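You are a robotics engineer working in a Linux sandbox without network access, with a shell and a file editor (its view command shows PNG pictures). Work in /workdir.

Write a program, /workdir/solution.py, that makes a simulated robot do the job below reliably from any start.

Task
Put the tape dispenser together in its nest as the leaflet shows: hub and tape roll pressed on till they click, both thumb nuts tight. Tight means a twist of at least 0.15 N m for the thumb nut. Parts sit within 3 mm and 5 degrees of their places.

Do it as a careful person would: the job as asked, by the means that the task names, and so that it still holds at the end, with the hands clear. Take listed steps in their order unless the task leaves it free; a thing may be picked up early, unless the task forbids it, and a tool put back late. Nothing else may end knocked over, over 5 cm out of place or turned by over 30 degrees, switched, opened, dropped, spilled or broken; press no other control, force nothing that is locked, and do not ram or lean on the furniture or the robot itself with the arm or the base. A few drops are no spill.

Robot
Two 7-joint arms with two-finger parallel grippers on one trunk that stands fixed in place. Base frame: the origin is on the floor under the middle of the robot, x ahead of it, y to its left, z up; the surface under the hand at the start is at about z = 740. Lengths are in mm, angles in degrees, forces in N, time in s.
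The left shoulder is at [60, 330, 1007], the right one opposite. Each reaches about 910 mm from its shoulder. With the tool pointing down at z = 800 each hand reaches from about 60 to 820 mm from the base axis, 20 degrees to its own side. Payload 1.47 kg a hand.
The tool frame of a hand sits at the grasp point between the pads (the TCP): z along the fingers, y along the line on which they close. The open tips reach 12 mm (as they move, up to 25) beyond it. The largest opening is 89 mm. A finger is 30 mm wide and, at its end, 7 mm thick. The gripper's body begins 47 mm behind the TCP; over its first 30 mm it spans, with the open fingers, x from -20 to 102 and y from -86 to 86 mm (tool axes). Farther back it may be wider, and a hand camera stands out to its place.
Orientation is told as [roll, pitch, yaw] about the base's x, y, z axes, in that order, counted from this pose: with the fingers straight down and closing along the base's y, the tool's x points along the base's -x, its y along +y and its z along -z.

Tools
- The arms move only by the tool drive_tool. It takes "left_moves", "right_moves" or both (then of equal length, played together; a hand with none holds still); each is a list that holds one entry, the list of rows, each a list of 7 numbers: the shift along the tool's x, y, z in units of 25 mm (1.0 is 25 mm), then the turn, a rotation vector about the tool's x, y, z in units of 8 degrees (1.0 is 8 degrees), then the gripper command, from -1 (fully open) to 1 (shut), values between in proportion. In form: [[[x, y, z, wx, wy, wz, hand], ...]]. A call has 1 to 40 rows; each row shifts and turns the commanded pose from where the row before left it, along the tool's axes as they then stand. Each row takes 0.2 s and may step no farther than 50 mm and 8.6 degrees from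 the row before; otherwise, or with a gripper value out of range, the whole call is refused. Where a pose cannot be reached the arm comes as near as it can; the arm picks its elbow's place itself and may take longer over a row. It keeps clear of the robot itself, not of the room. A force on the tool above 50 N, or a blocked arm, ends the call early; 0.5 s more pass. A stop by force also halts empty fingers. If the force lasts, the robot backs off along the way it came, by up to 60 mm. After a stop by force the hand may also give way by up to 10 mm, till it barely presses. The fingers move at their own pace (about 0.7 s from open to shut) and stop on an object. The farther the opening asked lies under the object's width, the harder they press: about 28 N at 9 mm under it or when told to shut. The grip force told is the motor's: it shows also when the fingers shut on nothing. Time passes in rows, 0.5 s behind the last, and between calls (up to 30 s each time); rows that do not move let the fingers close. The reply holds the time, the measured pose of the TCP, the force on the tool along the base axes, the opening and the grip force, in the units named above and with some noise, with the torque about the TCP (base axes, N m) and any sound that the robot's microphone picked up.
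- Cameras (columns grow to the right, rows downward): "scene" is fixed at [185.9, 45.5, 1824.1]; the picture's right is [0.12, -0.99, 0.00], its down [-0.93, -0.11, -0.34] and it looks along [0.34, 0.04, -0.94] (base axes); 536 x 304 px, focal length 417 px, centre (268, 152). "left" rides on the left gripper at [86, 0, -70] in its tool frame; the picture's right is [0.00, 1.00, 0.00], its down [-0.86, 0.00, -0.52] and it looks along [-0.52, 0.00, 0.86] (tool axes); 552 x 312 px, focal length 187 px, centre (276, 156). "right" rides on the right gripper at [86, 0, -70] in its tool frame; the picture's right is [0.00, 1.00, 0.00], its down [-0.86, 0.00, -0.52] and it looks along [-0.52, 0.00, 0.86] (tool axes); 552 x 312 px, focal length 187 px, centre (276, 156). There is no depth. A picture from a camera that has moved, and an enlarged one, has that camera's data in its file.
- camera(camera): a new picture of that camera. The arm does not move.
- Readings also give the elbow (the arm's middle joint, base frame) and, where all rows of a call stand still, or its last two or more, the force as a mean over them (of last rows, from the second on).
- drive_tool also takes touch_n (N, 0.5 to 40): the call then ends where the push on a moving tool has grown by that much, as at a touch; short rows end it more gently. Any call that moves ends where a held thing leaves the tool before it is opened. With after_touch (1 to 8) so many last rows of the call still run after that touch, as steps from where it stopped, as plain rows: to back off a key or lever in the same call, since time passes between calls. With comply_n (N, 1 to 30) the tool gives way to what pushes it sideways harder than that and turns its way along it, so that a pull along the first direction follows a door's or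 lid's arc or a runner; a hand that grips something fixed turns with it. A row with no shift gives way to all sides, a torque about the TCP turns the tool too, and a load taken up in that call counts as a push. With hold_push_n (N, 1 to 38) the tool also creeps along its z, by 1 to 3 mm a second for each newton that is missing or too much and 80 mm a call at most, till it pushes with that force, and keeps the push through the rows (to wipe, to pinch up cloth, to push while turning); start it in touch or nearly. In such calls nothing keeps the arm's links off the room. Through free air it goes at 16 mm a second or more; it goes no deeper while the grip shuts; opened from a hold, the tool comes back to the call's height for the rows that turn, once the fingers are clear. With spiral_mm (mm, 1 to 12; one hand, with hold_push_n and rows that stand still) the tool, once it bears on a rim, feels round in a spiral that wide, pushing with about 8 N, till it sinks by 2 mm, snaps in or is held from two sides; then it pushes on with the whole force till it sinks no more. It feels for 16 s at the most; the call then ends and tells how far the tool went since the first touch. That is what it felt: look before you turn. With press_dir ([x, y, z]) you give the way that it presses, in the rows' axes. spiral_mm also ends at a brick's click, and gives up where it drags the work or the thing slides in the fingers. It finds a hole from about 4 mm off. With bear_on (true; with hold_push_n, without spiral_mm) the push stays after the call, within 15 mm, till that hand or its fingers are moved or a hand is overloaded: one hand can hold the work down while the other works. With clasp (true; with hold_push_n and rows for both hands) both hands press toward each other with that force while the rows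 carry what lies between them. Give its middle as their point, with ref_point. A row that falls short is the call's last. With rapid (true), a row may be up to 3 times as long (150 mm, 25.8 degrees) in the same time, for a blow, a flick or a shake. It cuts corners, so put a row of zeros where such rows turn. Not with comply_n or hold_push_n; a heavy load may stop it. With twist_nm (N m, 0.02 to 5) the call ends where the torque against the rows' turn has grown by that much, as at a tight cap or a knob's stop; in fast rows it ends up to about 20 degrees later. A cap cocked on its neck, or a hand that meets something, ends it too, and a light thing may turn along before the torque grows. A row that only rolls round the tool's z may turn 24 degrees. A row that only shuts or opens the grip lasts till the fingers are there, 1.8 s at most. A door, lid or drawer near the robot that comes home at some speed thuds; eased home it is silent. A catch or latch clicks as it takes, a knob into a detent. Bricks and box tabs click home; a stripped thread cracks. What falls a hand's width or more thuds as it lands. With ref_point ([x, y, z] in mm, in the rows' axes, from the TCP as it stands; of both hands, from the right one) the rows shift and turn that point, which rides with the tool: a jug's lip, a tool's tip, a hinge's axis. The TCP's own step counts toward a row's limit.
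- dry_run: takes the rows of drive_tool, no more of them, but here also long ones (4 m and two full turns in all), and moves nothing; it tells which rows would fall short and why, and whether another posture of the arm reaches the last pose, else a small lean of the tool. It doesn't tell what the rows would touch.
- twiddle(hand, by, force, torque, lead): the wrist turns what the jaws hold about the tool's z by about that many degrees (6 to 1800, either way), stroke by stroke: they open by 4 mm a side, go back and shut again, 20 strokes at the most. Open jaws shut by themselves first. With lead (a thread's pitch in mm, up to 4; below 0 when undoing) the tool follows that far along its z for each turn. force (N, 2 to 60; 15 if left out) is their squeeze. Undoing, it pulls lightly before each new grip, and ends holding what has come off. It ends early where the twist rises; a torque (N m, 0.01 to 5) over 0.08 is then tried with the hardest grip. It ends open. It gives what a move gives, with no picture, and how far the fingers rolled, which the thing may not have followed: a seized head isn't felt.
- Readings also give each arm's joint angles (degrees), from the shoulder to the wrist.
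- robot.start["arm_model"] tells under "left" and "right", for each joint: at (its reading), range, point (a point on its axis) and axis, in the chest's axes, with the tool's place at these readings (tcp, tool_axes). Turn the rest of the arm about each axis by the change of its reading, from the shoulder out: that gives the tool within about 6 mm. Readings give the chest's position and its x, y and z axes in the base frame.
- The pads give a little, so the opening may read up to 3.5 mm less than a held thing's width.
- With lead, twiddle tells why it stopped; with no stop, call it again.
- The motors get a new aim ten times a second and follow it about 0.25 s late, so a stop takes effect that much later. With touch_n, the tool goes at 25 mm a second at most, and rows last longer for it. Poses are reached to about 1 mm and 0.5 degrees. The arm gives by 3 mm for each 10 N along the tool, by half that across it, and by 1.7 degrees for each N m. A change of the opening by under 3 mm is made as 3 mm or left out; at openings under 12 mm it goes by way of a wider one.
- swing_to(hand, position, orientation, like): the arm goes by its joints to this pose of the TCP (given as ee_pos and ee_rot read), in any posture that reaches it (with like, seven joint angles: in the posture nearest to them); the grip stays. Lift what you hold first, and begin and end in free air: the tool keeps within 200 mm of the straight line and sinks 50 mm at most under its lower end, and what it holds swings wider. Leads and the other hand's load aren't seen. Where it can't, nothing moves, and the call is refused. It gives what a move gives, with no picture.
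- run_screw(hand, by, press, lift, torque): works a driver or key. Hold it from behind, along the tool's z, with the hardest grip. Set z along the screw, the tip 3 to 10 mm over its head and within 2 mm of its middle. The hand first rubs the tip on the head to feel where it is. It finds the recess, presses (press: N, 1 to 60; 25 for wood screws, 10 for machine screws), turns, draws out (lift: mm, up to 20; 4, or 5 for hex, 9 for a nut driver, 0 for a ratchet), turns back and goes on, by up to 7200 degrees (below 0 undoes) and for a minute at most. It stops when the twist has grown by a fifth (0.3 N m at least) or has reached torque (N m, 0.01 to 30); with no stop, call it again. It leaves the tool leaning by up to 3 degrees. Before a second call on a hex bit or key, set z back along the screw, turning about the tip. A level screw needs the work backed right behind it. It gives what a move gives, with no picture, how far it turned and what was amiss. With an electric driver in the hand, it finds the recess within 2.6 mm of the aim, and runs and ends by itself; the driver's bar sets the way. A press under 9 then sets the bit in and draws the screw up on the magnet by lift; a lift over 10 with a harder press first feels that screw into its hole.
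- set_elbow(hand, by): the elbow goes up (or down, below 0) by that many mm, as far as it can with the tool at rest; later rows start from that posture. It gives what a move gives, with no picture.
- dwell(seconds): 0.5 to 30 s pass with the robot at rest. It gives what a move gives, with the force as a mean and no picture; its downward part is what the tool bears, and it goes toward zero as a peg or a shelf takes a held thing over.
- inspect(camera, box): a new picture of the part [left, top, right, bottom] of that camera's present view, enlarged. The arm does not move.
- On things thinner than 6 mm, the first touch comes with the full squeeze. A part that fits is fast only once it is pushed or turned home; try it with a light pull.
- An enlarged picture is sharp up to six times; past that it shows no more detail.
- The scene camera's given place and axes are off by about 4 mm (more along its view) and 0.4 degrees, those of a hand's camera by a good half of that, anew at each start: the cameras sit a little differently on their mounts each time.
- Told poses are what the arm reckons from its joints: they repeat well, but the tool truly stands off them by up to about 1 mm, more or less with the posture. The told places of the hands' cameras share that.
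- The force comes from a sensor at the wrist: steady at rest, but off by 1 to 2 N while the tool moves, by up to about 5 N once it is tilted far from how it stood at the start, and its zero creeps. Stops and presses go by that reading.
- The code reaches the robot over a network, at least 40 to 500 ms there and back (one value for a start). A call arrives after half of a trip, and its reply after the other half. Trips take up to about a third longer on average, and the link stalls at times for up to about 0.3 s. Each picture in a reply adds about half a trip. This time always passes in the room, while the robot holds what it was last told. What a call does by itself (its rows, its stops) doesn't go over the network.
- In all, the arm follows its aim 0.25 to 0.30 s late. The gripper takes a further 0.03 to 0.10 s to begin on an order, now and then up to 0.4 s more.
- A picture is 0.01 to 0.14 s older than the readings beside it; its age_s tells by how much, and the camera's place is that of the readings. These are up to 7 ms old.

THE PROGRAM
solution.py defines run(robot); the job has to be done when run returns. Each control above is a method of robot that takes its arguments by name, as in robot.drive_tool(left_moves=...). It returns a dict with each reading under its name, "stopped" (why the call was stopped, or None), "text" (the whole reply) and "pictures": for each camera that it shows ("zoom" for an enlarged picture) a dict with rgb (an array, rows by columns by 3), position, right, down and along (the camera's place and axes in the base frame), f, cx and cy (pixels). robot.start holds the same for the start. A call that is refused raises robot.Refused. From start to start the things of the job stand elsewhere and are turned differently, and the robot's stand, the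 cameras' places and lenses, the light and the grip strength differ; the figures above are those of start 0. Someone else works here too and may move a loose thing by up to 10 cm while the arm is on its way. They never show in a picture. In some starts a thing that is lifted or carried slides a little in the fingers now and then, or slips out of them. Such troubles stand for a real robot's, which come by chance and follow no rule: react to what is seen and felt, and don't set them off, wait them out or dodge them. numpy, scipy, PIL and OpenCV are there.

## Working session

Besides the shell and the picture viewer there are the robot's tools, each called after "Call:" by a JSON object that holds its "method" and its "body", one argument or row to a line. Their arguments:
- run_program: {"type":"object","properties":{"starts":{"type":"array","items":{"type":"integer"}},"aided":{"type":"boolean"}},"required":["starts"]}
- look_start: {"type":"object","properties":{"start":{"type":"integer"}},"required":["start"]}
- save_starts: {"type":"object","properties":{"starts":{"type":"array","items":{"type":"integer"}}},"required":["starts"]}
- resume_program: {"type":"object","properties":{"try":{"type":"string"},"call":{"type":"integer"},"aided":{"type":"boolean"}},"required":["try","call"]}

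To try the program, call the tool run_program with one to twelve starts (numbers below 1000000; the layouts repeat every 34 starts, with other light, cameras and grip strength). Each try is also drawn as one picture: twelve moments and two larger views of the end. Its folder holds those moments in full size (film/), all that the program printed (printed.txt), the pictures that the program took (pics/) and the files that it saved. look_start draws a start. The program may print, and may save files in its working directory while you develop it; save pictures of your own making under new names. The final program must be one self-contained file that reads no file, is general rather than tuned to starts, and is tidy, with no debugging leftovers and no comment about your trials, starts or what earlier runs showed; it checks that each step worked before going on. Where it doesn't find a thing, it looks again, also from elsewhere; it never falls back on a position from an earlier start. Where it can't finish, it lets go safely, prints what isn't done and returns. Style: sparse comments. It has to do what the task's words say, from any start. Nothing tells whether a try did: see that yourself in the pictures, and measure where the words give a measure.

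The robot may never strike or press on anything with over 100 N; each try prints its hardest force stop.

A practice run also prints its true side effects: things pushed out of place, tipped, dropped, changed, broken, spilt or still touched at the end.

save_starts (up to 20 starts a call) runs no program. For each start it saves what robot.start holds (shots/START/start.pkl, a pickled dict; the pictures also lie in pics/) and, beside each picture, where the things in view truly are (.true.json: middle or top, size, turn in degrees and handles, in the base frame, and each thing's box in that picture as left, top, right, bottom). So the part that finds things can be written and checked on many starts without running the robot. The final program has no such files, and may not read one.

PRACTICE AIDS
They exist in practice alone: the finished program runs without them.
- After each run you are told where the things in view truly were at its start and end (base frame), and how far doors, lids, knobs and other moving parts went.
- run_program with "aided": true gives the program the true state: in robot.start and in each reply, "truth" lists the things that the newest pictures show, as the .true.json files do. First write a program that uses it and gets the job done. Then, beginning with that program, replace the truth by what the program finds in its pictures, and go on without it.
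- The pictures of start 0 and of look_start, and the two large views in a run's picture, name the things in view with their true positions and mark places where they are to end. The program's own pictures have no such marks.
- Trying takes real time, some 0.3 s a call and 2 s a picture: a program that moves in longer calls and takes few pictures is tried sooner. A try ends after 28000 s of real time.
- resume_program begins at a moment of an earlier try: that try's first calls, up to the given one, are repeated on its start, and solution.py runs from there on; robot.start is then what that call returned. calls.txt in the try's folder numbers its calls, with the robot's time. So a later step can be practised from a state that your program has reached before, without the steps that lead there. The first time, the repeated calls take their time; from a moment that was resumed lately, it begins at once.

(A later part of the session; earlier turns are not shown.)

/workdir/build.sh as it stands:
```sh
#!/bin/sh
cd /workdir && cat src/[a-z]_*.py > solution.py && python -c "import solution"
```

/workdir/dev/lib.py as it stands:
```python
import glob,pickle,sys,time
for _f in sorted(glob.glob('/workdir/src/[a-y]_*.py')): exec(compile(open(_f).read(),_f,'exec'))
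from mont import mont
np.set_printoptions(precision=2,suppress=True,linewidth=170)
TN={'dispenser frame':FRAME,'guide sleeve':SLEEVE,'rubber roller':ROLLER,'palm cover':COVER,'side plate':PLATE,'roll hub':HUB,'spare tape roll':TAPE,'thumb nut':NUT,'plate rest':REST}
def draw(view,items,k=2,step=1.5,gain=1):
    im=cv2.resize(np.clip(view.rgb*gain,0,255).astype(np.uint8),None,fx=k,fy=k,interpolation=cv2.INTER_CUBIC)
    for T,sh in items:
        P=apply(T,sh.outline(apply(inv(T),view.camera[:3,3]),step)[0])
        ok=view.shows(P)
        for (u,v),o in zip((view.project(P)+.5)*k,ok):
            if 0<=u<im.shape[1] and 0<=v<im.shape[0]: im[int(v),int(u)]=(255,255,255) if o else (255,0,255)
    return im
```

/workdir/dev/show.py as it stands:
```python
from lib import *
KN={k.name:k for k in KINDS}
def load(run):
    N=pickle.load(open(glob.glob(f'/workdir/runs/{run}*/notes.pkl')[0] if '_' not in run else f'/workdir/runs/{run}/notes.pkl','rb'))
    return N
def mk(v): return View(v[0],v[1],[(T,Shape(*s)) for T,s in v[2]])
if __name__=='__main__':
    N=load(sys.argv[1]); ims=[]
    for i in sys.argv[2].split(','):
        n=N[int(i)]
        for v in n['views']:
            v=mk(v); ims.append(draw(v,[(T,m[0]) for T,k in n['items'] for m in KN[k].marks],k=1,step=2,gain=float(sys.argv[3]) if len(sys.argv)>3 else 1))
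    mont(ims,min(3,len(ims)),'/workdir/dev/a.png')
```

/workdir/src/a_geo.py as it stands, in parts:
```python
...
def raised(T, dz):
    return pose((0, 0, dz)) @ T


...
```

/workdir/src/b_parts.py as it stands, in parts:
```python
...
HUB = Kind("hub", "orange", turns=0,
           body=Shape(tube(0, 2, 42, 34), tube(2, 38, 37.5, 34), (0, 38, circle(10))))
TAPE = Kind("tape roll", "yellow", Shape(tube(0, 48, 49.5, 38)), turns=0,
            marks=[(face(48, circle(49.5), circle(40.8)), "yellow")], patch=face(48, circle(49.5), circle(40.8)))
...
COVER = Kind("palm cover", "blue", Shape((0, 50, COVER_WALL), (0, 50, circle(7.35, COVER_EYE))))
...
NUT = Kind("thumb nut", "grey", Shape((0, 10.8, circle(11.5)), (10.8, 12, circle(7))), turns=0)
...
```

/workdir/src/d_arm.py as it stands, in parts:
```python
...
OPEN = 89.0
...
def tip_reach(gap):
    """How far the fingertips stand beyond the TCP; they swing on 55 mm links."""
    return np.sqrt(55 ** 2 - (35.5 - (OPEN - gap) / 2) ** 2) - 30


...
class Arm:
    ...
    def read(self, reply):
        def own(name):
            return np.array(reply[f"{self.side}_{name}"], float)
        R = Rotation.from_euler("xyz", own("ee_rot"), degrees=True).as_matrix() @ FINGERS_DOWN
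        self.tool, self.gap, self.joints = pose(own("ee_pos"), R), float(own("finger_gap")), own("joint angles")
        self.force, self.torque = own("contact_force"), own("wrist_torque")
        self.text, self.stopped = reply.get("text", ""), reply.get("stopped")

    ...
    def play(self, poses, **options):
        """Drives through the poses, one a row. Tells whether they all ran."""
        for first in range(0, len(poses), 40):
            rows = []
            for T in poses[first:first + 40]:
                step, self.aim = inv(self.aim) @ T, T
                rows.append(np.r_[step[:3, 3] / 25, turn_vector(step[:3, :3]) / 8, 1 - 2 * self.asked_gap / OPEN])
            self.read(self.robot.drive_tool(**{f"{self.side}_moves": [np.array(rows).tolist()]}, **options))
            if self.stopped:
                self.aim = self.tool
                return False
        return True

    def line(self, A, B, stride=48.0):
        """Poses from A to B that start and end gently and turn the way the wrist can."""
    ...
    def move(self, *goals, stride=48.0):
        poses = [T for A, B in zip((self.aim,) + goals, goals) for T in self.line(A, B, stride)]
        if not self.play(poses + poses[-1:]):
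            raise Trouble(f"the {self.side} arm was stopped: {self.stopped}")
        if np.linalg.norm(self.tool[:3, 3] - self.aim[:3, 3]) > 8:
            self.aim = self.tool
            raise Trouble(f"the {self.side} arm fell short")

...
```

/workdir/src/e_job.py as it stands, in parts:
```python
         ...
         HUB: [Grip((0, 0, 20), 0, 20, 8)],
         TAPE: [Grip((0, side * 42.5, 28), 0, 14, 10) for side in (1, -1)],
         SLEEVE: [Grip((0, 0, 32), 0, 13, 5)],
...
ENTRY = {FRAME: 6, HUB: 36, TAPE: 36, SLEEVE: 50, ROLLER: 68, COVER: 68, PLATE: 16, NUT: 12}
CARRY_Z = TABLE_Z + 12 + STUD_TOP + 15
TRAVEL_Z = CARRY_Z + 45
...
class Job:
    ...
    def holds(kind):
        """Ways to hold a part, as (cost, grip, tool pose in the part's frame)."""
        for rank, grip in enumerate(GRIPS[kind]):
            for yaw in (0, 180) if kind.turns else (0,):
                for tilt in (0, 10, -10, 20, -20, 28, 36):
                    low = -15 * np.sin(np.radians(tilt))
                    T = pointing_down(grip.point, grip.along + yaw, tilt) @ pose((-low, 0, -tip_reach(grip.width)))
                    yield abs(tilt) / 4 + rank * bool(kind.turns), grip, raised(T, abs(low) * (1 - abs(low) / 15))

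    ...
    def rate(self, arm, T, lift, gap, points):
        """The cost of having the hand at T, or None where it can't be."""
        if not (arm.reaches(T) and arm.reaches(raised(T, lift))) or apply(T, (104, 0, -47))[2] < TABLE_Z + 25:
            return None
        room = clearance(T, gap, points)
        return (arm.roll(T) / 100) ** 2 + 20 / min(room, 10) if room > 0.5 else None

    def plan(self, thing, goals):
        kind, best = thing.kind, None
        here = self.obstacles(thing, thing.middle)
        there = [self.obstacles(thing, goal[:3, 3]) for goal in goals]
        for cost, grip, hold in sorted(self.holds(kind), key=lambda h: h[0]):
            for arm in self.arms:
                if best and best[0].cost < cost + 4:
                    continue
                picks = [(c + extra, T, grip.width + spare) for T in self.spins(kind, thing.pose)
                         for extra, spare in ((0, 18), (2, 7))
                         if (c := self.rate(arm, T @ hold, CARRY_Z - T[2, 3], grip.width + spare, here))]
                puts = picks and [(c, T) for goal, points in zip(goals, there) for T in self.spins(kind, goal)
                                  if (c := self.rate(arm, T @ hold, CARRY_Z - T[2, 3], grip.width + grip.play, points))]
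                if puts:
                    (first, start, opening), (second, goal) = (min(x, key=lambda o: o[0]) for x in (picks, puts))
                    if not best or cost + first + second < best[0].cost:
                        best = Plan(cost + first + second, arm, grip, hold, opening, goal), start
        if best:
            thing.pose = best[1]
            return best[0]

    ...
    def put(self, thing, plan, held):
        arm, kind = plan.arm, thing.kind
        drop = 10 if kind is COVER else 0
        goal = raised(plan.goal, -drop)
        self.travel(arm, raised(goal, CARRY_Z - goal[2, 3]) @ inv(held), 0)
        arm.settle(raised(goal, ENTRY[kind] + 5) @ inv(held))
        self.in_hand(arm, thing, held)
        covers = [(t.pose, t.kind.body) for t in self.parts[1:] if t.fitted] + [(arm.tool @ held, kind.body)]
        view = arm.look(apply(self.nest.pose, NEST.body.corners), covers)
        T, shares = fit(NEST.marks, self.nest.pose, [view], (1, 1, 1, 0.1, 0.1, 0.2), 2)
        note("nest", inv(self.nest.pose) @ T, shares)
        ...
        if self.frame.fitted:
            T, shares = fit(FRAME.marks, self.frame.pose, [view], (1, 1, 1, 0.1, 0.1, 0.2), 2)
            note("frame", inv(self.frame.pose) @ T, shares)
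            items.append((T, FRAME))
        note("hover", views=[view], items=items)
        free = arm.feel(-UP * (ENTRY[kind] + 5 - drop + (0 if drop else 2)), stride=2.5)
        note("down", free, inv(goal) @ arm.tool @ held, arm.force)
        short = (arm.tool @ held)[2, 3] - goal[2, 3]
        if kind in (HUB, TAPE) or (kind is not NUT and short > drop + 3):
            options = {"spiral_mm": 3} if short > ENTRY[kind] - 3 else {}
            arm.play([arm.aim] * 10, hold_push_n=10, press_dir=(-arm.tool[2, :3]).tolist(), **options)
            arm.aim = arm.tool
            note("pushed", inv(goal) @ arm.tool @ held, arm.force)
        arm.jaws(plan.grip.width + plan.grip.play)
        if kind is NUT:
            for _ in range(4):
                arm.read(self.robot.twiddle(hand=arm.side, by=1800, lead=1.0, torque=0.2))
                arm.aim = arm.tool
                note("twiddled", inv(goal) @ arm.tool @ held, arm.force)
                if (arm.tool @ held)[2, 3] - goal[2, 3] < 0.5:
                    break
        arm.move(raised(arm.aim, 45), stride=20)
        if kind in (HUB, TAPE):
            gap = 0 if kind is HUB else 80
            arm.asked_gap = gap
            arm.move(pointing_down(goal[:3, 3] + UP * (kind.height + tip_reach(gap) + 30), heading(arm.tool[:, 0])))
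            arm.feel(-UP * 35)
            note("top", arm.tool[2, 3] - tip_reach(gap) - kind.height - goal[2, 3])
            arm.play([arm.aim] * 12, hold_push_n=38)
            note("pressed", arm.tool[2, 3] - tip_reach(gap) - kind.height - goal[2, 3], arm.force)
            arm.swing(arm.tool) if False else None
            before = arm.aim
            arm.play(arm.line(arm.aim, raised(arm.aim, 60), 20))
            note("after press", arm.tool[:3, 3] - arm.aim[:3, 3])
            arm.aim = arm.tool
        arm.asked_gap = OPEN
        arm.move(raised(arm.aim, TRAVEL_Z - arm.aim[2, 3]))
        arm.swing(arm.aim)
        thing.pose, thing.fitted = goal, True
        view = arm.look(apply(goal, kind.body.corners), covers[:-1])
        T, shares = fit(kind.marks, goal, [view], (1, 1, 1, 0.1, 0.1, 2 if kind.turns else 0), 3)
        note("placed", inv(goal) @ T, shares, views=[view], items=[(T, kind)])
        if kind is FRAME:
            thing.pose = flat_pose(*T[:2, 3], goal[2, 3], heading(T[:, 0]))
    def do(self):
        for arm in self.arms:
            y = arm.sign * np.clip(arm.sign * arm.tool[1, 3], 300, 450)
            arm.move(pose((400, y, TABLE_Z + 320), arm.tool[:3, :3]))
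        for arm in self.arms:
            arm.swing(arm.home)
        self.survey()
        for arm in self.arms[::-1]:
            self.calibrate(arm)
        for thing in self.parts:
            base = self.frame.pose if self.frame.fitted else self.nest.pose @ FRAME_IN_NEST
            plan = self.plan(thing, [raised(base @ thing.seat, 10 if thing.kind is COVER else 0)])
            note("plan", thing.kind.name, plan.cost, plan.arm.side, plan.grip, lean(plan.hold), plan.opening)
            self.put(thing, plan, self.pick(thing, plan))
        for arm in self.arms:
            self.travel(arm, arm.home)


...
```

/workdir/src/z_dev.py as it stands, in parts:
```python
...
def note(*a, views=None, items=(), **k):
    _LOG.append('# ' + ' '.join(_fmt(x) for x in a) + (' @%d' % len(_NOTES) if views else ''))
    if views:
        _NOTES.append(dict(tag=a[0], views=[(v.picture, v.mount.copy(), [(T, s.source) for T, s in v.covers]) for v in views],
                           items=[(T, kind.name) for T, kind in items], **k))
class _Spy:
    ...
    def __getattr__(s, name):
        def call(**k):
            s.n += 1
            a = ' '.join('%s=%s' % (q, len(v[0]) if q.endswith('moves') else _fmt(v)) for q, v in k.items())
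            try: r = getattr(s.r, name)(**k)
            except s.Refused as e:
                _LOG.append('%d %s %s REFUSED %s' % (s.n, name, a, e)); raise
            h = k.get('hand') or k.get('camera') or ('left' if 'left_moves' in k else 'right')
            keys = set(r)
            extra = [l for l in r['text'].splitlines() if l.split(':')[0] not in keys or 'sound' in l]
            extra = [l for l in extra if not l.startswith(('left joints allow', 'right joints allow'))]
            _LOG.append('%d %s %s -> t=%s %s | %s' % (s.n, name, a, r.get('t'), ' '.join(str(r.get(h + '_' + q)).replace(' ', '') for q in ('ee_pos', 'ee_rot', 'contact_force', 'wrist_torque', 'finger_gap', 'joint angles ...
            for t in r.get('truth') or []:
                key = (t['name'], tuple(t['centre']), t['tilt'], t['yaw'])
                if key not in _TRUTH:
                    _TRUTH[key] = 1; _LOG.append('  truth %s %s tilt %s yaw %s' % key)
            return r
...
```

View /workdir/dev/a.png

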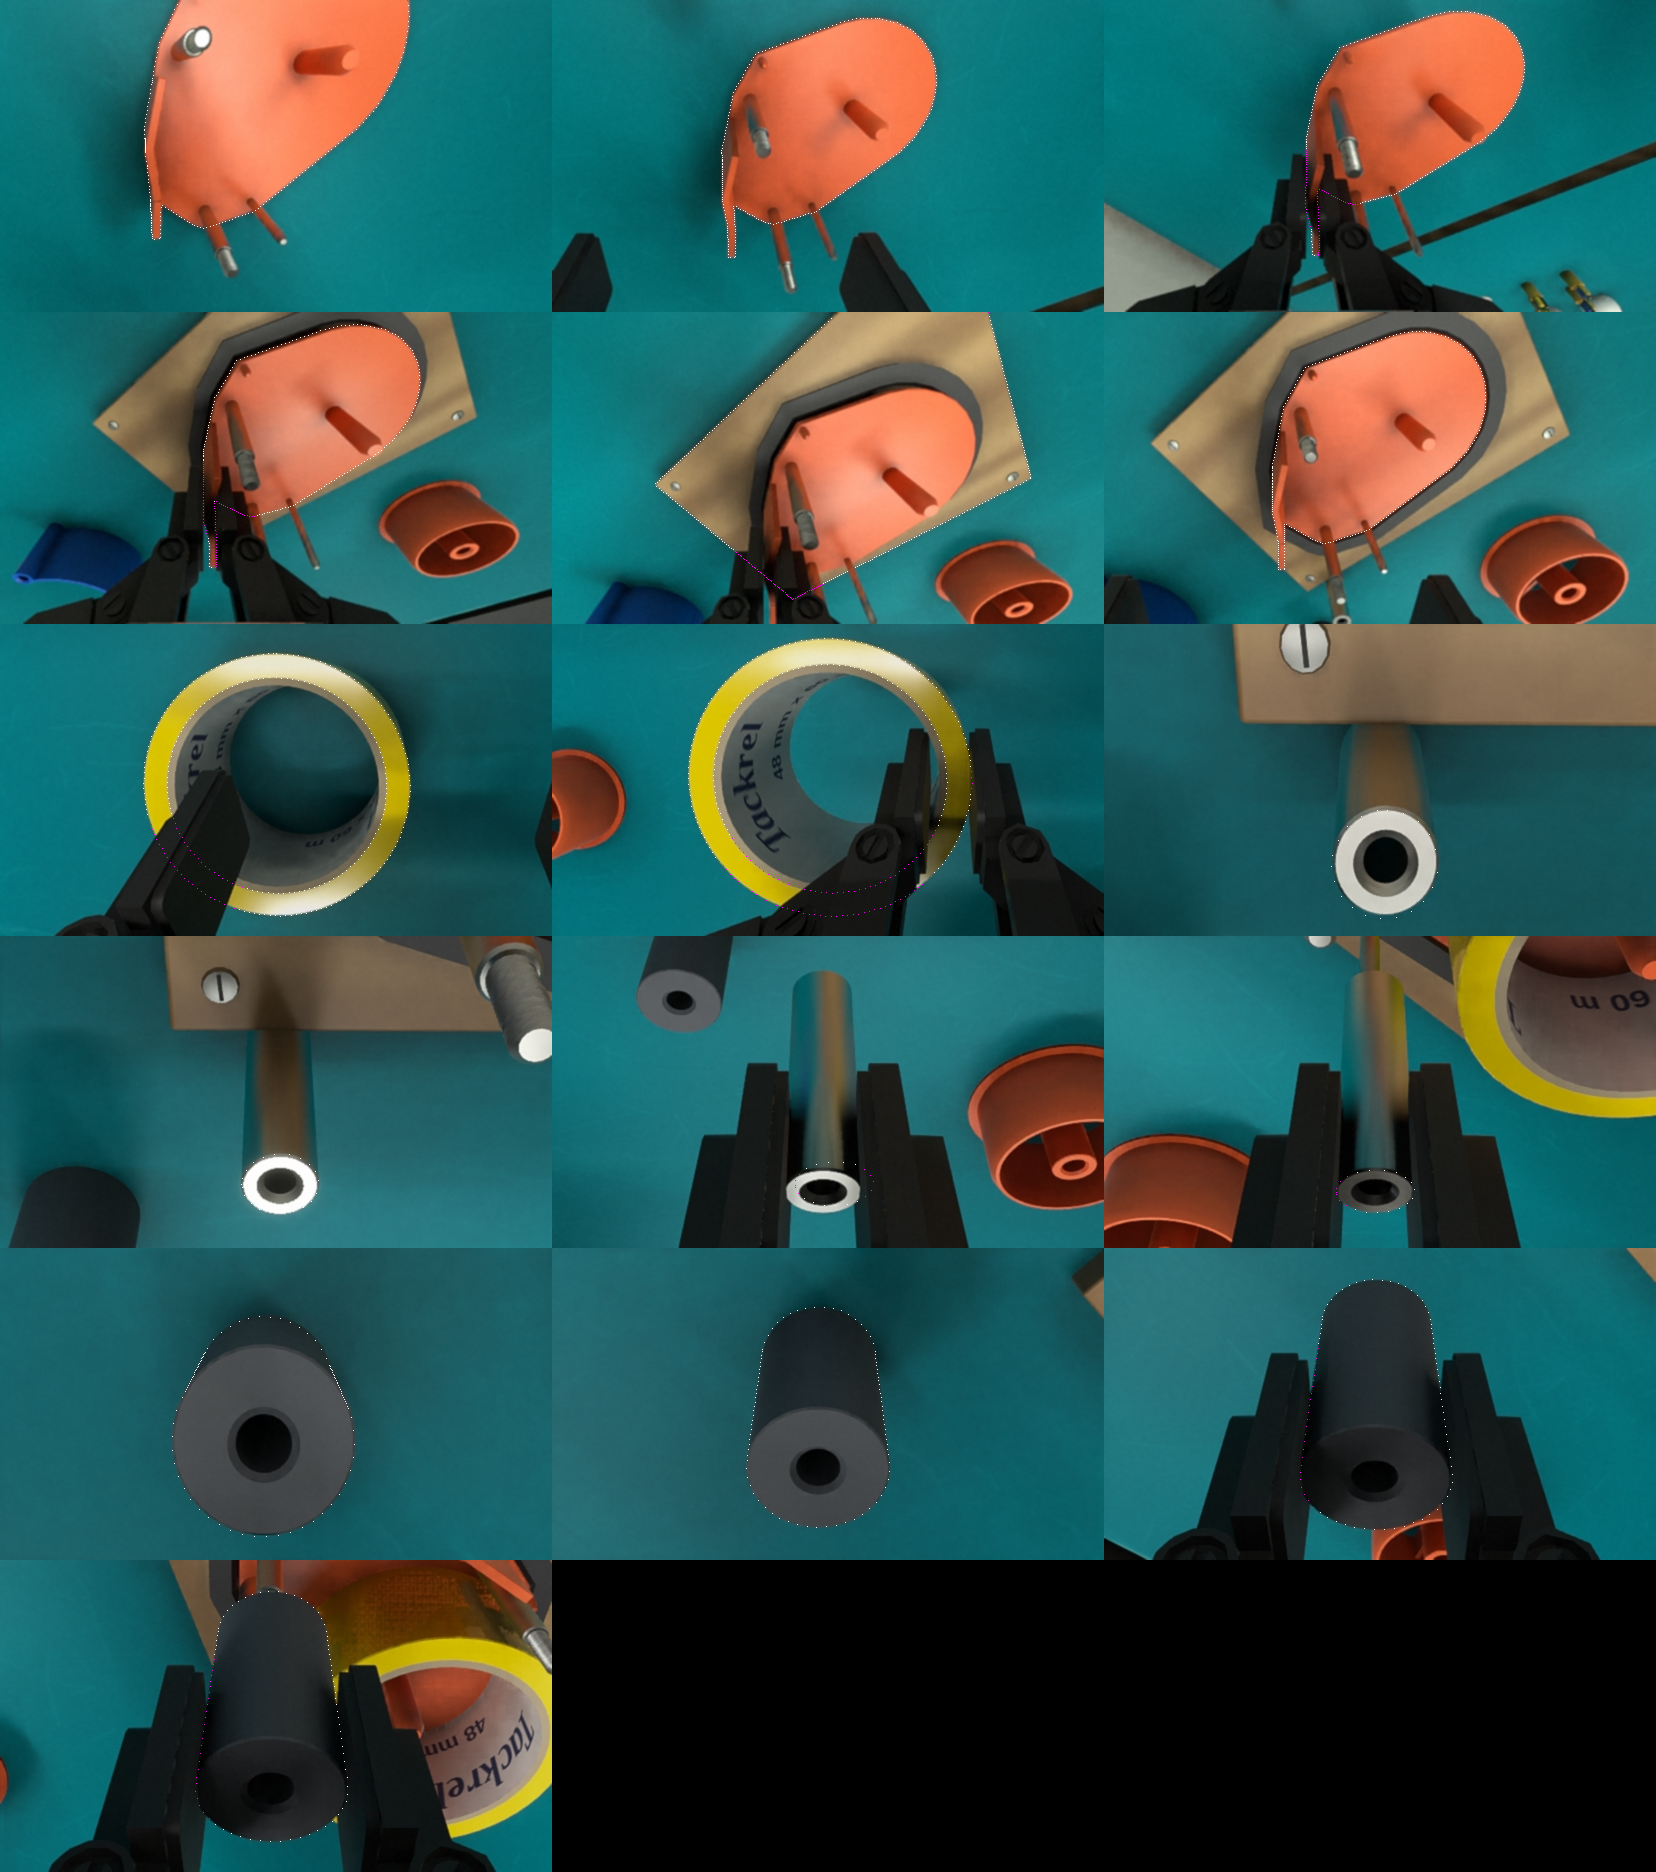

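```bash
cd /workdir && python - <<'E'
s=open('src/z_dev.py').read()
s=s.replace("""            extra = [l for l in r['text'].splitlines() if l.split(':')[0] not in keys or 'sound' in l]
            extra = [l for l in extra if not l.startswith(('left joints allow', 'right joints allow'))]
""","""            extra = [l for l in r['text'].splitlines() if not l.startswith(('left joints allow', 'right joints allow', 'left_', 'right_', 't:', 'chest', 'truth'))]
            extra = ['TOUCH' if 'changed by as much as was asked' in l else l for l in extra]
""")
open('src/z_dev.py','w').write(s)
s=open('src/e_job.py').read()
s=s.replace("abs(tilt) / 4 +","abs(tilt) +").replace("20 / min(room, 10)","12 / min(room + 1, 10)").replace("cost + 4:","cost + 2.4:")
s=s.replace("(0, side * 42.5, 28), 0, 14, 10)","(0, side * 42, 30), 0, 15, 8)")
s=s.replace("drop = 10 if kind is COVER else 0","drop = DROP.get(kind, 0)").replace("10 if thing.kind is COVER else 0","DROP.get(thing.kind, 0)")
s=s.replace("CARRY_Z = ","DROP = {TAPE: 8, COVER: 11}\nCARRY_Z = ",1)
s=s.replace("if kind in (HUB, TAPE) or (kind is not NUT and short > drop + 3):","if kind not in (NUT, HUB, TAPE) and short > drop + 3:")
a=s.index("            arm.play([arm.aim] * 12, hold_push_n=38)"); b=s.index("        arm.asked_gap = OPEN")
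s=s[:a]+'''            for _ in range(22):
                arm.play([raised(arm.aim, -1), raised(arm.aim, -1)])
                note("press", arm.tool[2, 3] - tip_reach(arm.gap) - kind.height - goal[2, 3], (arm.tool - arm.aim)[:3, 3], arm.force, arm.gap)
                if arm.force[2] > 36:
                    break
            arm.play(arm.line(arm.aim, raised(arm.aim, 60), 10))
            arm.aim = arm.tool
'''+s[b:]
s=s.replace("        arm.move(raised(arm.aim, 45), stride=20)\n","        arm.play(arm.line(arm.aim, raised(arm.aim, 50), 20))\n        arm.aim = arm.tool\n")
s=s.replace('''            for _ in range(4):
                arm.read(self.robot.twiddle(hand=arm.side, by=1800,''','''            for by in (60, 200, 720, 1800, 1800, 1800):
                arm.read(self.robot.twiddle(hand=arm.side, by=by,''')
open('src/e_job.py','w').write(s)
E
./build.sh
```

```text
(no output)
```

Call:
{"method": "run_program", "body": {
  "starts": [38],
  "aided": true
}}

```text
start 38: the program ran to its end; ended at 774 s after 318 calls; force stops 0; side effects: none; picture: runs/010_start38/film.png
truly, at the start (base frame, mm): dispenser frame middle [642.0, 376.0, 776.0], turned -178.0 degrees; guide sleeve middle [508.0, 119.0, 765.0], turned -9.0 degrees; rubber roller middle [459.0, 166.0, 765.0], turned 176.0 degrees; palm cover middle [587.0, 254.0, 765.0], turned -156.0 degrees; side plate middle [681.0, -420.0, 746.0], turned -120.0 degrees; roll hub middle [417.0, -13.0, 759.0], turned 27.0 degrees; spare tape roll middle [410.0, -265.0, 764.0], turned 159.0 degrees; thumb nut middle [616.0, -275.0, 746.0], turned -68.0 degrees; thumb nut middle [745.0, -355.0, 746.0], turned -29.0 degrees; plate rest middle [710.0, -130.0, 747.0], turned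 -90.0 degrees
truly, at the end (base frame, mm): dispenser frame middle [593.0, 41.0, 788.0], turned -89.0 degrees; guide sleeve middle [544.0, 68.0, 783.0], turned 30.0 degrees; rubber roller middle [556.0, 92.0, 783.0], turned -153.0 degrees; palm cover middle [624.0, 15.0, 783.0], turned -96.0 degrees; side plate middle [593.0, 81.0, 815.0], turned -89.0 degrees; roll hub middle [590.0, 15.0, 777.0], turned 29.0 degrees; spare tape roll middle [374.0, -302.0, 764.0], turned 161.0 degrees; thumb nut middle [556.0, 93.0, 818.0], turned -132.0 degrees; thumb nut middle [631.0, 59.0, 819.0], turned -76.0 degrees
```

```bash
cd /workdir/runs/010_start38 && grep -E '^#|\| .|truth.*(hub|tape|nut)' log.txt | grep -vE 'before closing|# hover|# closed|# frame|# nest' | sed 's/drive_tool //' | sed -E 's/ \[[^ ]*\] \| / | /' | cut -c1-420
```

```text
  truth roll hub (417.0, -13.0, 759.0) tilt 0 yaw 27.0
  truth spare tape roll (410.0, -265.0, 764.0) tilt 0 yaw 159.0
  truth thumb nut (616.0, -275.0, 746.0) tilt 0 yaw -68.0
  truth thumb nut (745.0, -355.0, 746.0) tilt 0 yaw -29.0
# calibrated right [-3.79 0.60 1.68 0.01 -0.16 -0.03] <594.9 39.6 741.9|-0.0 -0.0 -90.2> [0.93 0.94 0.94 0.92 0.88]
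# calibrated left [0.30 1.51 0.51 -0.17 0.14 0.07] <594.8 39.7 741.9|0.0 -0.0 -89.9> [0.92 0.92 0.93 0.92 0.91]
# plan frame 4.10 left [[-75.60 23.00 35] 51 5.80 10] 180.00 23.80
# seen frame <615.9 377.7 742.1|-0.0 -0.0 -177.7> [0.90 0.91] @0
# in hand <0.1 -0.7 -0.2|-0.0 -0.3 -0.0> [0.82] 5.90 @1
# in hand <-0.0 0.3 0.6|0.7 0.7 1.1> [0.87] 5.90 @2
61 left_moves=7 touch_n=4.00 -> t=95.0 [612.9,90.4,820.0] [-0.1,0.4,140.7] [-0.8,0.1,-0.5] [0.05,-0.02,-0.02] 5.9 | TOUCH
# down False <-0.4 0.3 6.5|-0.0 0.1 -0.1> [-0.80 0.10 -0.50]
62 left_moves=10 hold_push_n=10 press_dir=[-0.01 0.00 1.00] spiral_mm=3 -> t=103.6 [610.4,94.6,815.7] [2.0,1.6,142.1] [0.7,-0.9,0.3] [0.01,-0.07,0.13] 5.9 | the left tool went since the first touch: [-2.3, 3.8, -4.2] / stopped in row 10 (left hand): it sank and bears again, or is held from two sides; the commanded pose is now the measured one
# pushed <-1.6 -0.7 5.6|-0.4 -2.3 1.2> [0.70 -0.90 0.30]
# placed <-0.7 -0.5 -0.1|0.0 -0.0 0.1> [0.92] @4
# plan hub 2.42 right [[0 0 20] 0 20 8] 180.00 38
# seen hub <416.2 -13.8 740.4|0.0 0.0 45.0> [0.48 0.76] @5
  truth roll hub (416.0, -13.0, 759.0) tilt 0 yaw 27.0
  truth roll hub (416.0, -13.0, 770.0) tilt 0 yaw 28.0
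  truth roll hub (417.0, -13.0, 855.0) tilt 0 yaw 28.0
# in hand <1.0 -0.2 1.4|0.5 -0.1 0.0> [0.51] 19.30 @6
  truth roll hub (591.0, 15.0, 857.0) tilt 0 yaw 28.0
  truth roll hub (591.0, 15.0, 816.0) tilt 0 yaw 28.0
  truth roll hub (589.0, 15.0, 816.0) tilt 0 yaw 28.0
  truth roll hub (590.0, 15.0, 816.0) tilt 0 yaw 28.0
# in hand <-0.4 0.1 1.3|0.2 0.5 0.1> [0.36] 19.30 @7
86 right_moves=19 touch_n=4.00 -> t=137.9 [589.9,14.8,808.9] [0.1,0.2,-135.4] [0.2,-0.2,0.3] [0.07,0.01,0.0] 19.3 | TOUCH
  truth roll hub (590.0, 16.0, 778.0) tilt 0 yaw 28.0
# down False <0.9 -0.6 3.5|0.2 -0.1 -0.1> [0.20 -0.20 0.30]
90 right_moves=11 touch_n=4.00 -> t=144.4 [589.9,15.1,821.8] [0.1,0.2,-135.4] [0.0,0.1,1.3] [-0.04,0.03,0.01] 0.0 | TOUCH
  truth roll hub (590.0, 15.0, 778.0) tilt 0 yaw 28.0
# top 0.60
# press 0.60 [0.20 0.10 1.00] [0.40 0.20 2.60] 0.00
# press 0.50 [-0.10 0.10 1.90] [0.70 0.20 3.80] 0.00
# press 0.50 [0.20 0.30 2.90] [-0.60 -0.10 5.70] 0.00
# press 0.50 [0.30 0.50 3.90] [-0.10 -0.40 6.60] 0.00
# press 0.50 [0.30 0.50 4.90] [-0.80 -1.00 8.20] 0.00
# press 0.50 [0.30 0.50 5.90] [-1.50 -1.70 9.70] 0.00
# press 0.30 [0.30 0.60 6.70] [-2.30 -2.20 11.40] 0.00
# press 0.30 [0.40 0.50 7.70] [-2.60 -1.30 12.40] 0.00
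# press 0.30 [0.40 0.60 8.70] [-3.30 -1.80 13.90] 0.00
# press 0.30 [0.50 0.60 9.70] [-3.90 -2.30 15.30] 0.00
  truth roll hub (591.0, 16.0, 778.0) tilt 0 yaw 28.0
# press 0.30 [0.70 0.70 10.70] [-4.20 -2.60 16.60] 0.00
# press 0.20 [0.70 0.70 11.60] [-5.40 -3.40 18.40] 0.00
# press 0.20 [0.80 0.70 12.60] [-6.20 -4.00 20.00] 0.00
# press 0.20 [0.80 0.70 13.60] [-7.10 -4.60 21.40] 0.00
# press 0.20 [0.80 0.60 14.60] [-7.80 -5.20 23.20] 0.00
# press 0.30 [0.80 0.50 15.70] [-8.60 -5.60 24.60] 0.00
# press 0.20 [0.80 0.50 16.60] [-9.30 -6.20 26.00] 0.00
# press 0.20 [0.80 0.50 17.60] [-10.20 -6.70 27.70] 0.00
# press 0.20 [0.80 0.50 18.60] [-10.90 -7.30 29.10] 0.00
110 right_moves=2 -> t=165.4 [592.5,16.7,821.0] [0.3,0.8,-135.4] [-7.6,-5.7,28.3] [-0.16,0.24,0.02] 0.0 | heard: snap
  truth roll hub (590.0, 16.0, 777.0) tilt 0 yaw 28.0
# press -0.20 [2.60 1.60 19.20] [-7.60 -5.70 28.30] 0.00
  truth roll hub (591.0, 16.0, 777.0) tilt 0 yaw 28.0
# press 0.00 [3.30 2.90 20.40] [-6.60 -5.20 31.70] 0.00
# press -0.30 [4.00 3.20 21.10] [-5.30 -3.60 28.80] 0.00
  truth roll hub (590.0, 15.0, 777.0) tilt 0 yaw 28.0
# placed <-0.0 -0.7 -1.6|0.0 -0.0 0.0> [0.15] @9
# plan tape roll 5.15 right [[0 -42 30] 0 15 8] 180.00 33
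  truth spare tape roll (374.0, -304.0, 764.0) tilt 0 yaw 159.0
# seen tape roll <400.6 -270.2 741.4|-0.0 -0.0 0.0> [0.01 0.02] @10
124 right_moves=9 touch_n=4.00 -> t=183.0 [399.9,-311.8,812.4] [0.0,0.1,-179.8] [0.1,0.0,0.7] [-0.01,0.04,0.01] 32.8 | TOUCH
  truth spare tape roll (375.0, -304.0, 764.0) tilt 0 yaw 159.0
# touched
  truth spare tape roll (374.0, -302.0, 764.0) tilt 0 yaw 161.0
# in hand <-0.0 -0.0 0.0|-0.0 0.0 -0.0> [0.00] 0.00 @11
# in hand <0.0 0.0 -0.0|-0.0 0.0 0.0> [0.00] 0.00 @12
# down True <-0.0 -0.2 7.7|-0.1 0.3 -0.4> [-0.10 0.10 0.30]
# top -4.87
# press -6.34 [0.20 0.56 -0.17] [0.20 0.20 0.10] 79.50
# press -7.44 [0.10 0.56 -0.27] [0.20 -0.10 0.40] 79.50
# press -8.34 [0.10 0.36 -0.17] [0.00 0.10 0.20] 79.50
# press -9.44 [0.20 0.16 -0.27] [0.20 0.30 0.40] 79.50
# press -10.34 [-0.00 0.36 -0.17] [0.20 0.00 0.00] 79.50
# press -11.54 [-0.00 0.36 -0.37] [0.10 -0.20 0.20] 79.50
# press -12.54 [0.20 0.26 -0.37] [0.30 0.00 0.20] 79.50
# press -13.54 [0.30 0.46 -0.37] [0.10 0.00 0.10] 79.50
# press -14.44 [0.30 0.36 -0.27] [0.30 -0.20 0.20] 79.50
# press -15.54 [-0.10 0.36 -0.37] [0.10 0.00 -0.10] 79.50
# press -16.54 [0.10 0.56 -0.37] [0.20 0.10 -0.10] 79.50
# press -17.64 [0.30 0.26 -0.47] [0.30 0.10 0.00] 79.50
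# press -18.64 [0.10 0.16 -0.47] [0.30 -0.10 0.20] 79.50
# press -19.64 [-0.10 0.76 -0.47] [0.10 0.10 0.00] 79.50
# press -20.44 [0.20 0.56 -0.27] [0.30 -0.10 0.10] 79.50
# press -21.34 [0.20 0.76 -0.17] [0.40 0.10 -0.10] 79.50
# press -22.24 [0.10 0.96 -0.07] [0.30 0.20 -0.20] 79.50
# press -23.14 [0.10 0.66 0.03] [0.20 0.00 -0.10] 79.50
# press -24.44 [0.10 0.76 -0.27] [0.10 0.00 0.20] 79.50
# press -25.34 [0.10 0.76 -0.17] [0.20 0.40 0.00] 79.50
# press -26.44 [-0.00 0.76 -0.27] [0.30 0.00 0.00] 79.50
# press -27.74 [-0.10 0.66 -0.57] [0.40 0.10 0.00] 79.50
# placed <0.0 0.0 0.0|0.0 0.0 -0.0> [0.00] @14
# plan guide sleeve 5.38 right [[0 0 32] 0 13 5] 180.00 31
# seen guide sleeve <507.5 118.5 740.8|0.0 -0.0 15.0> [0.65 0.74] @15
# in hand <-1.0 0.5 -0.0|0.2 1.0 -0.0> [0.75] 12.90 @16
# in hand <-0.3 0.5 -0.3|0.0 -0.0 -0.0> [0.60] 12.90 @17
  truth roll hub (589.0, 16.0, 777.0) tilt 0 yaw 28.0
# down True <0.1 -0.1 -0.4|-0.0 -0.1 0.2> [0.20 0.20 1.00]
# placed <0.0 -0.5 -0.8|0.0 -0.0 -0.0> [0.70] @19
# plan rubber roller 3.74 right [[0 0 30] 0 28 6] 180.00 46
# seen rubber roller <458.4 165.4 741.4|-0.0 0.0 45.0> [0.73 0.52] @20
# in hand <0.1 -0.3 0.4|0.1 -0.2 -0.0> [0.67] 28.00 @21
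# in hand <0.2 -0.4 0.3|0.1 -0.2 -0.1> [0.85] 28.00 @22
205 right_moves=32 touch_n=4.00 -> t=288.7 [555.9,93.2,814.1] [-0.1,-0.1,-104.9] [0.5,0.1,0.4] [-0.01,0.02,0.01] 28.0 | TOUCH
# down False <-0.7 -0.1 0.7|-0.1 0.0 -0.1> [0.50 0.10 0.40]
# placed <-1.2 -0.2 -0.3|0.0 0.0 0.0> [0.40] @24
# plan palm cover 7.28 left [[0.00 16.00 41] 180 4.50 9] 180.00 22.50
# seen palm cover <587.3 253.8 741.7|0.0 -0.0 -155.9> [0.89 0.92] @25
# in hand <0.4 0.2 0.0|0.6 -0.1 -0.8> [0.94] 4.80 @26
# in hand <0.0 0.1 -0.0|0.0 0.1 0.0> [0.98] 4.80 @27
# down True <-0.8 -0.0 11.7|0.1 0.1 -0.5> [0.40 0.10 -0.40]
# placed <0.0 3.9 0.2|0.0 0.0 4.5> [0.72] @29
# plan side plate 3.71 right [[-3.50 0 5.50] 65 10 8] 180.00 28
# seen side plate <680.6 -420.5 742.1|-0.0 -0.5 -120.2> [0.98 0.91] @30
# in hand <0.4 -1.0 -0.3|-0.1 0.0 0.1> [0.86] 12.00 @31
# in hand <0.4 -0.1 -0.3|-0.3 0.1 0.2> [0.73] 12.00 @32
253 right_moves=11 touch_n=4.00 -> t=356.2 [592.3,84.6,841.8] [-0.1,-0.1,155.4] [0.5,-0.2,1.3] [-0.05,0.0,0.01] 12.0 | TOUCH
# down False <-0.1 0.5 0.8|0.1 0.1 0.2> [0.50 -0.20 1.30]
# placed <1.1 1.4 0.6|0.0 0.0 -0.4> [0.81] @34
# plan thumb nut 4.49 right [[0 0 2.50] 0 23 6] 180.00 41
# seen thumb nut <615.7 -275.8 742.5|0.0 0.0 0.0> [0.69 0.57] @35
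  truth thumb nut (616.0, -275.0, 761.0) tilt 0 yaw -68.0
  truth thumb nut (616.0, -276.0, 844.0) tilt 0 yaw -68.0
# in hand <-0.0 -0.0 -0.1|0.0 0.0 -0.0> [0.49] 22.70 @36
  truth thumb nut (556.0, 94.0, 844.0) tilt 1 yaw -53.0
  truth thumb nut (556.0, 94.0, 835.0) tilt 0 yaw -53.0
  truth thumb nut (556.0, 94.0, 836.0) tilt 0 yaw -53.0
  truth thumb nut (557.0, 93.0, 836.0) tilt 0 yaw -53.0
# in hand <-1.1 -0.2 0.6|-0.1 0.4 0.0> [0.64] 22.70 @37
277 right_moves=10 touch_n=4.00 -> t=385.3 [555.8,92.8,847.7] [-0.1,0.0,-165.1] [0.7,0.1,0.4] [0.01,0.07,0.0] 22.7 | TOUCH
  truth thumb nut (557.0, 93.0, 824.0) tilt 0 yaw -54.0
# down False <0.2 -0.2 5.8|-0.1 0.2 -0.1> [0.70 0.10 0.40]
279 twiddle hand=right by=60 lead=1.00 torque=0.20 -> t=392.9 [556.0,93.1,847.6] [-0.1,0.0,135.2] [0.4,0.4,0.0] [-0.06,0.06,0.01] 34.7 | fingers rolled: 60.0 / strokes: 1
  truth thumb nut (557.0, 93.0, 824.0) tilt 0 yaw -113.0
# twiddled <0.2 -0.6 5.7|-0.1 0.2 -59.8> [0.40 0.40 0.00]
280 twiddle hand=right by=200 lead=1.00 torque=0.20 -> t=409.4 [556.3,93.3,847.0] [-0.4,0.0,114.8] [0.3,0.0,0.0] [-0.01,0.04,0.0] 34.7 | fingers rolled: 200.0 / strokes: 2
  truth thumb nut (557.0, 94.0, 824.0) tilt 0 yaw 46.0
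# twiddled <0.5 -0.6 5.1|0.2 0.2 -80.2> [0.30 0.00 0.00]
281 twiddle hand=right by=720 lead=1.00 torque=0.20 -> t=458.1 [556.3,92.6,847.2] [-1.1,-0.6,114.6] [0.4,0.4,0.1] [-0.07,0.05,0.01] 34.4 | fingers rolled: 720.0 / strokes: 5
  truth roll hub (589.0, 15.0, 777.0) tilt 0 yaw 28.0
  truth thumb nut (557.0, 93.0, 822.0) tilt 0 yaw 45.0
# twiddled <0.6 -0.9 5.3|0.9 0.8 -80.4> [0.40 0.40 0.10]
282 twiddle hand=right by=1800 lead=1.00 torque=0.20 -> t=517.8 [556.7,93.4,846.2] [-0.8,-1.2,53.9] [0.3,0.4,-0.1] [-0.07,0.05,0.01] 34.4 | fingers rolled: 960.0 / strokes: 6
  truth thumb nut (558.0, 93.0, 819.0) tilt 0 yaw 160.0
# twiddled <0.8 -0.4 4.3|0.6 1.4 -141.1> [0.30 0.40 -0.10]
283 twiddle hand=right by=1800 lead=1.00 torque=0.20 -> t=551.0 [556.4,93.7,846.6] [-0.2,1.9,-148.0] [0.4,0.3,-0.2] [-0.05,0.06,0.02] 34.4 | fingers rolled: 252.0 / strokes: 4 / stopped: the twist at the wrist rose to the torque asked for
  truth thumb nut (557.0, 94.0, 818.0) tilt 0 yaw -73.0
# twiddled <1.8 1.0 4.7|-0.0 -1.7 17.0> [0.40 0.30 -0.20]
284 twiddle hand=right by=1800 lead=1.00 torque=0.20 -> t=565.2 [557.2,92.8,846.9] [0.1,1.9,-147.8] [0.4,0.5,0.1] [-0.09,0.07,0.0] 34.4 | fingers rolled: 47.0 / strokes: 2 / stopped: the twist at the wrist rose to the torque asked for
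  truth roll hub (590.0, 16.0, 777.0) tilt 0 yaw 29.0
  truth thumb nut (557.0, 93.0, 818.0) tilt 0 yaw -133.0
# twiddled <2.4 -0.3 5.0|-0.3 -1.7 17.2> [0.40 0.50 0.10]
# placed <0.6 0.1 0.6|-0.0 -0.0 0.0> [0.47] @39
# plan thumb nut 3.93 right [[0 0 2.50] 0 23 6] 180.00 41
# seen thumb nut <745.2 -355.7 743.0|-0.0 0.0 -0.0> [0.75 0.53] @40
  truth thumb nut (745.0, -356.0, 746.0) tilt 0 yaw -29.0
  truth thumb nut (745.0, -355.0, 761.0) tilt 0 yaw -29.0
  truth thumb nut (745.0, -356.0, 843.0) tilt 0 yaw -29.0
# in hand <0.2 -0.0 0.3|-0.0 0.0 -0.0> [0.49] 22.70 @41
  truth thumb nut (629.0, 59.0, 842.0) tilt 0 yaw -74.0
  truth thumb nut (630.0, 59.0, 835.0) tilt 0 yaw -74.0
# in hand <-0.8 -0.2 0.9|-0.1 0.4 -0.1> [0.64] 22.70 @42
305 right_moves=10 touch_n=4.00 -> t=592.2 [630.8,57.6,849.9] [0.1,-0.1,135.5] [1.1,0.7,1.2] [-0.08,0.01,-0.01] 22.7 | TOUCH
  truth thumb nut (556.0, 93.0, 818.0) tilt 0 yaw -133.0
  truth thumb nut (630.0, 58.0, 825.0) tilt 0 yaw -74.0
# down False <0.8 -0.1 7.2|-0.1 0.1 0.1> [1.10 0.70 1.20]
307 twiddle hand=right by=60 lead=1.00 torque=0.20 -> t=599.4 [630.4,58.1,849.7] [0.3,0.0,75.5] [0.4,0.3,0.3] [-0.05,0.06,0.0] 34.7 | fingers rolled: 60.0 / strokes: 1
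  truth thumb nut (630.0, 58.0, 825.0) tilt 0 yaw -134.0
# twiddled <0.3 -0.0 7.0|-0.3 -0.0 -59.9> [0.40 0.30 0.30]
308 twiddle hand=right by=200 lead=1.00 torque=0.20 -> t=615.7 [630.7,58.2,849.2] [0.3,-0.2,55.6] [0.2,0.4,0.5] [-0.07,0.03,0.0] 34.7 | fingers rolled: 200.0 / strokes: 2
  truth thumb nut (557.0, 94.0, 818.0) tilt 0 yaw -133.0
  truth thumb nut (631.0, 58.0, 824.0) tilt 0 yaw 26.0
# twiddled <0.5 0.4 6.5|-0.3 0.2 -79.8> [0.20 0.40 0.50]
309 twiddle hand=right by=720 lead=1.00 torque=0.20 -> t=663.0 [630.0,58.0,847.7] [-0.4,-0.2,55.6] [0.2,0.3,-0.1] [-0.06,0.03,0.01] 34.7 | fingers rolled: 720.0 / strokes: 5
  truth thumb nut (557.0, 94.0, 818.0) tilt 0 yaw -134.0
  truth thumb nut (631.0, 58.0, 822.0) tilt 0 yaw 25.0
# twiddled <0.4 -0.2 5.0|0.4 0.2 -79.8> [0.20 0.30 -0.10]
310 twiddle hand=right by=1800 lead=1.00 torque=0.20 -> t=731.6 [631.3,58.6,847.0] [0.8,0.1,45.2] [0.4,0.2,-0.1] [-0.04,0.06,0.02] 34.7 | fingers rolled: 1090.0 / strokes: 7
  truth thumb nut (631.0, 58.0, 819.0) tilt 0 yaw 16.0
# twiddled <0.4 1.0 4.3|-0.8 -0.1 -90.2> [0.40 0.20 -0.10]
311 twiddle hand=right by=1800 lead=1.00 torque=0.20 -> t=753.6 [631.7,57.0,846.6] [0.2,-0.7,118.6] [0.2,0.1,0.0] [-0.04,0.03,0.01] 34.4 | fingers rolled: 85.0 / strokes: 3 / stopped: the twist at the wrist rose to the torque asked for
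  truth roll hub (590.0, 15.0, 777.0) tilt 0 yaw 29.0
  truth thumb nut (556.0, 93.0, 818.0) tilt 0 yaw -132.0
  truth thumb nut (631.0, 59.0, 819.0) tilt 0 yaw -75.0
# twiddled <1.6 0.2 4.0|-0.2 0.7 -16.8> [0.20 0.10 0.00]
312 twiddle hand=right by=1800 lead=1.00 torque=0.20 -> t=765.2 [631.9,55.7,846.7] [0.2,-0.8,114.2] [0.1,0.1,0.2] [-0.03,0.01,0.02] 34.7 | fingers rolled: 1.0 / strokes: 2 / stopped: the twist at the wrist rose to the torque asked for
  truth thumb nut (631.0, 59.0, 819.0) tilt 0 yaw -76.0
# twiddled <2.6 -0.6 4.1|-0.2 0.8 -21.2> [0.10 0.10 0.20]
# placed <0.2 0.1 -0.5|0.0 -0.0 -0.0> [0.73] @44
# cpu 9
```

```bash
cd /workdir/runs/010_start38 && grep -E 'truth dispenser frame|^(5[0-9]|6[0-5]) ' log.txt | head -32 | sed 's/drive_tool //' | sed -E 's/ \[[^ ]*\] \| / | /' | cut -c1-130; cd /workdir/dev; python show.py 010 2,5,6,7,9,29,30,31,34,35,36,37,44 1.4
```

```text
  truth dispenser frame (642.0, 376.0, 776.0) tilt 0 yaw -178.0
50 left_moves=14 touch_n=4.00 -> t=81.4 [692.7,357.6,801.6] [0.0,0.2,53.2] [-0.1,0.0,0.0] [0.0,-0.02,0.0] 24.1 | 
51 left_moves=1 -> t=82.5 [692.7,357.6,801.7] [0.0,0.2,53.1] [0.1,-0.1,0.5] [0.02,-0.08,0.0] 5.9 | 
  truth dispenser frame (643.0, 375.0, 777.0) tilt 0 yaw -178.0
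52 left_moves=5 -> t=84.1 [692.7,357.9,816.8] [-0.1,0.2,53.2] [-0.2,-0.1,-1.1] [0.0,-0.06,0.0] 5.9 | 
  truth dispenser frame (643.0, 375.0, 791.0) tilt 0 yaw -178.0
53 left_moves=5 -> t=85.7 [692.7,358.1,899.7] [-0.1,0.2,53.2] [-0.2,-0.2,-1.0] [0.0,-0.06,0.01] 5.9 | 
  truth dispenser frame (643.0, 375.0, 874.0) tilt 0 yaw -178.0
54 inspect camera=left box=[108 48 552 299] -> t=None  | 
55 left_moves=14 -> t=89.3 [612.8,91.2,899.9] [-0.2,0.4,140.8] [-0.3,0.1,-0.8] [0.02,-0.08,0.0] 5.9 | 
  truth dispenser frame (594.0, 41.0, 873.0) tilt 1 yaw -92.0
56 left_moves=5 -> t=91.0 [613.1,90.5,824.1] [-0.2,0.4,140.8] [0.0,-0.1,-1.1] [0.05,-0.03,-0.01] 5.9 | 
  truth dispenser frame (594.0, 41.0, 797.0) tilt 1 yaw -92.0
57 left_moves=2 -> t=92.0 [611.8,90.6,825.1] [-0.2,0.4,140.8] [-0.2,0.0,-0.9] [0.05,-0.05,-0.01] 5.9 | 
  truth dispenser frame (593.0, 41.0, 798.0) tilt 1 yaw -92.0
58 left_moves=2 -> t=93.1 [612.9,90.6,824.7] [-0.2,0.4,140.8] [-0.2,0.0,-0.8] [0.04,-0.06,0.0] 5.9 | 
  truth dispenser frame (594.0, 41.0, 798.0) tilt 1 yaw -92.0
59 inspect camera=left box=[107 49 552 300] -> t=None  | 
60 inspect camera=left box=[103 0 552 254] -> t=None  | 
61 left_moves=7 touch_n=4.00 -> t=95.0 [612.9,90.4,820.0] [-0.1,0.4,140.7] [-0.8,0.1,-0.5] [0.05,-0.02,-0.02] 5.9 | TOUCH
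  truth dispenser frame (594.0, 41.0, 793.0) tilt 0 yaw -92.0
62 left_moves=10 hold_push_n=10 press_dir=[-0.01 0.00 1.00] spiral_mm=3 -> t=103.6 [610.4,94.6,815.7] [2.0,1.6,142.1] [0.7,-0.9,0.
  truth dispenser frame (593.0, 43.0, 791.0) tilt 2 yaw -90.0
63 left_moves=1 -> t=104.6 [610.5,94.6,815.7] [2.0,1.6,142.1] [-0.3,0.0,-0.1] [0.02,-0.05,0.01] 16.0 | 
  truth dispenser frame (593.0, 42.0, 788.0) tilt 0 yaw -90.0
64 left_moves=5 -> t=106.3 [610.0,95.2,865.8] [1.9,1.6,142.1] [-0.1,-0.1,0.0] [0.01,-0.03,0.0] 16.0 | 
65 left_moves=3 -> t=107.5 [610.2,94.2,885.1] [1.9,1.8,142.0] [-0.1,0.1,0.0] [-0.02,-0.01,0.01] 88.8 | 
  truth dispenser frame (594.0, 42.0, 788.0) tilt 0 yaw -90.0
  truth dispenser frame (593.0, 41.0, 788.0) tilt 0 yaw -90.0
  truth dispenser frame (593.0, 42.0, 789.0) tilt 0 yaw -90.0
  truth dispenser frame (594.0, 41.0, 788.0) tilt 0 yaw -91.0
  truth dispenser frame (593.0, 41.0, 788.0) tilt 0 yaw -91.0
```

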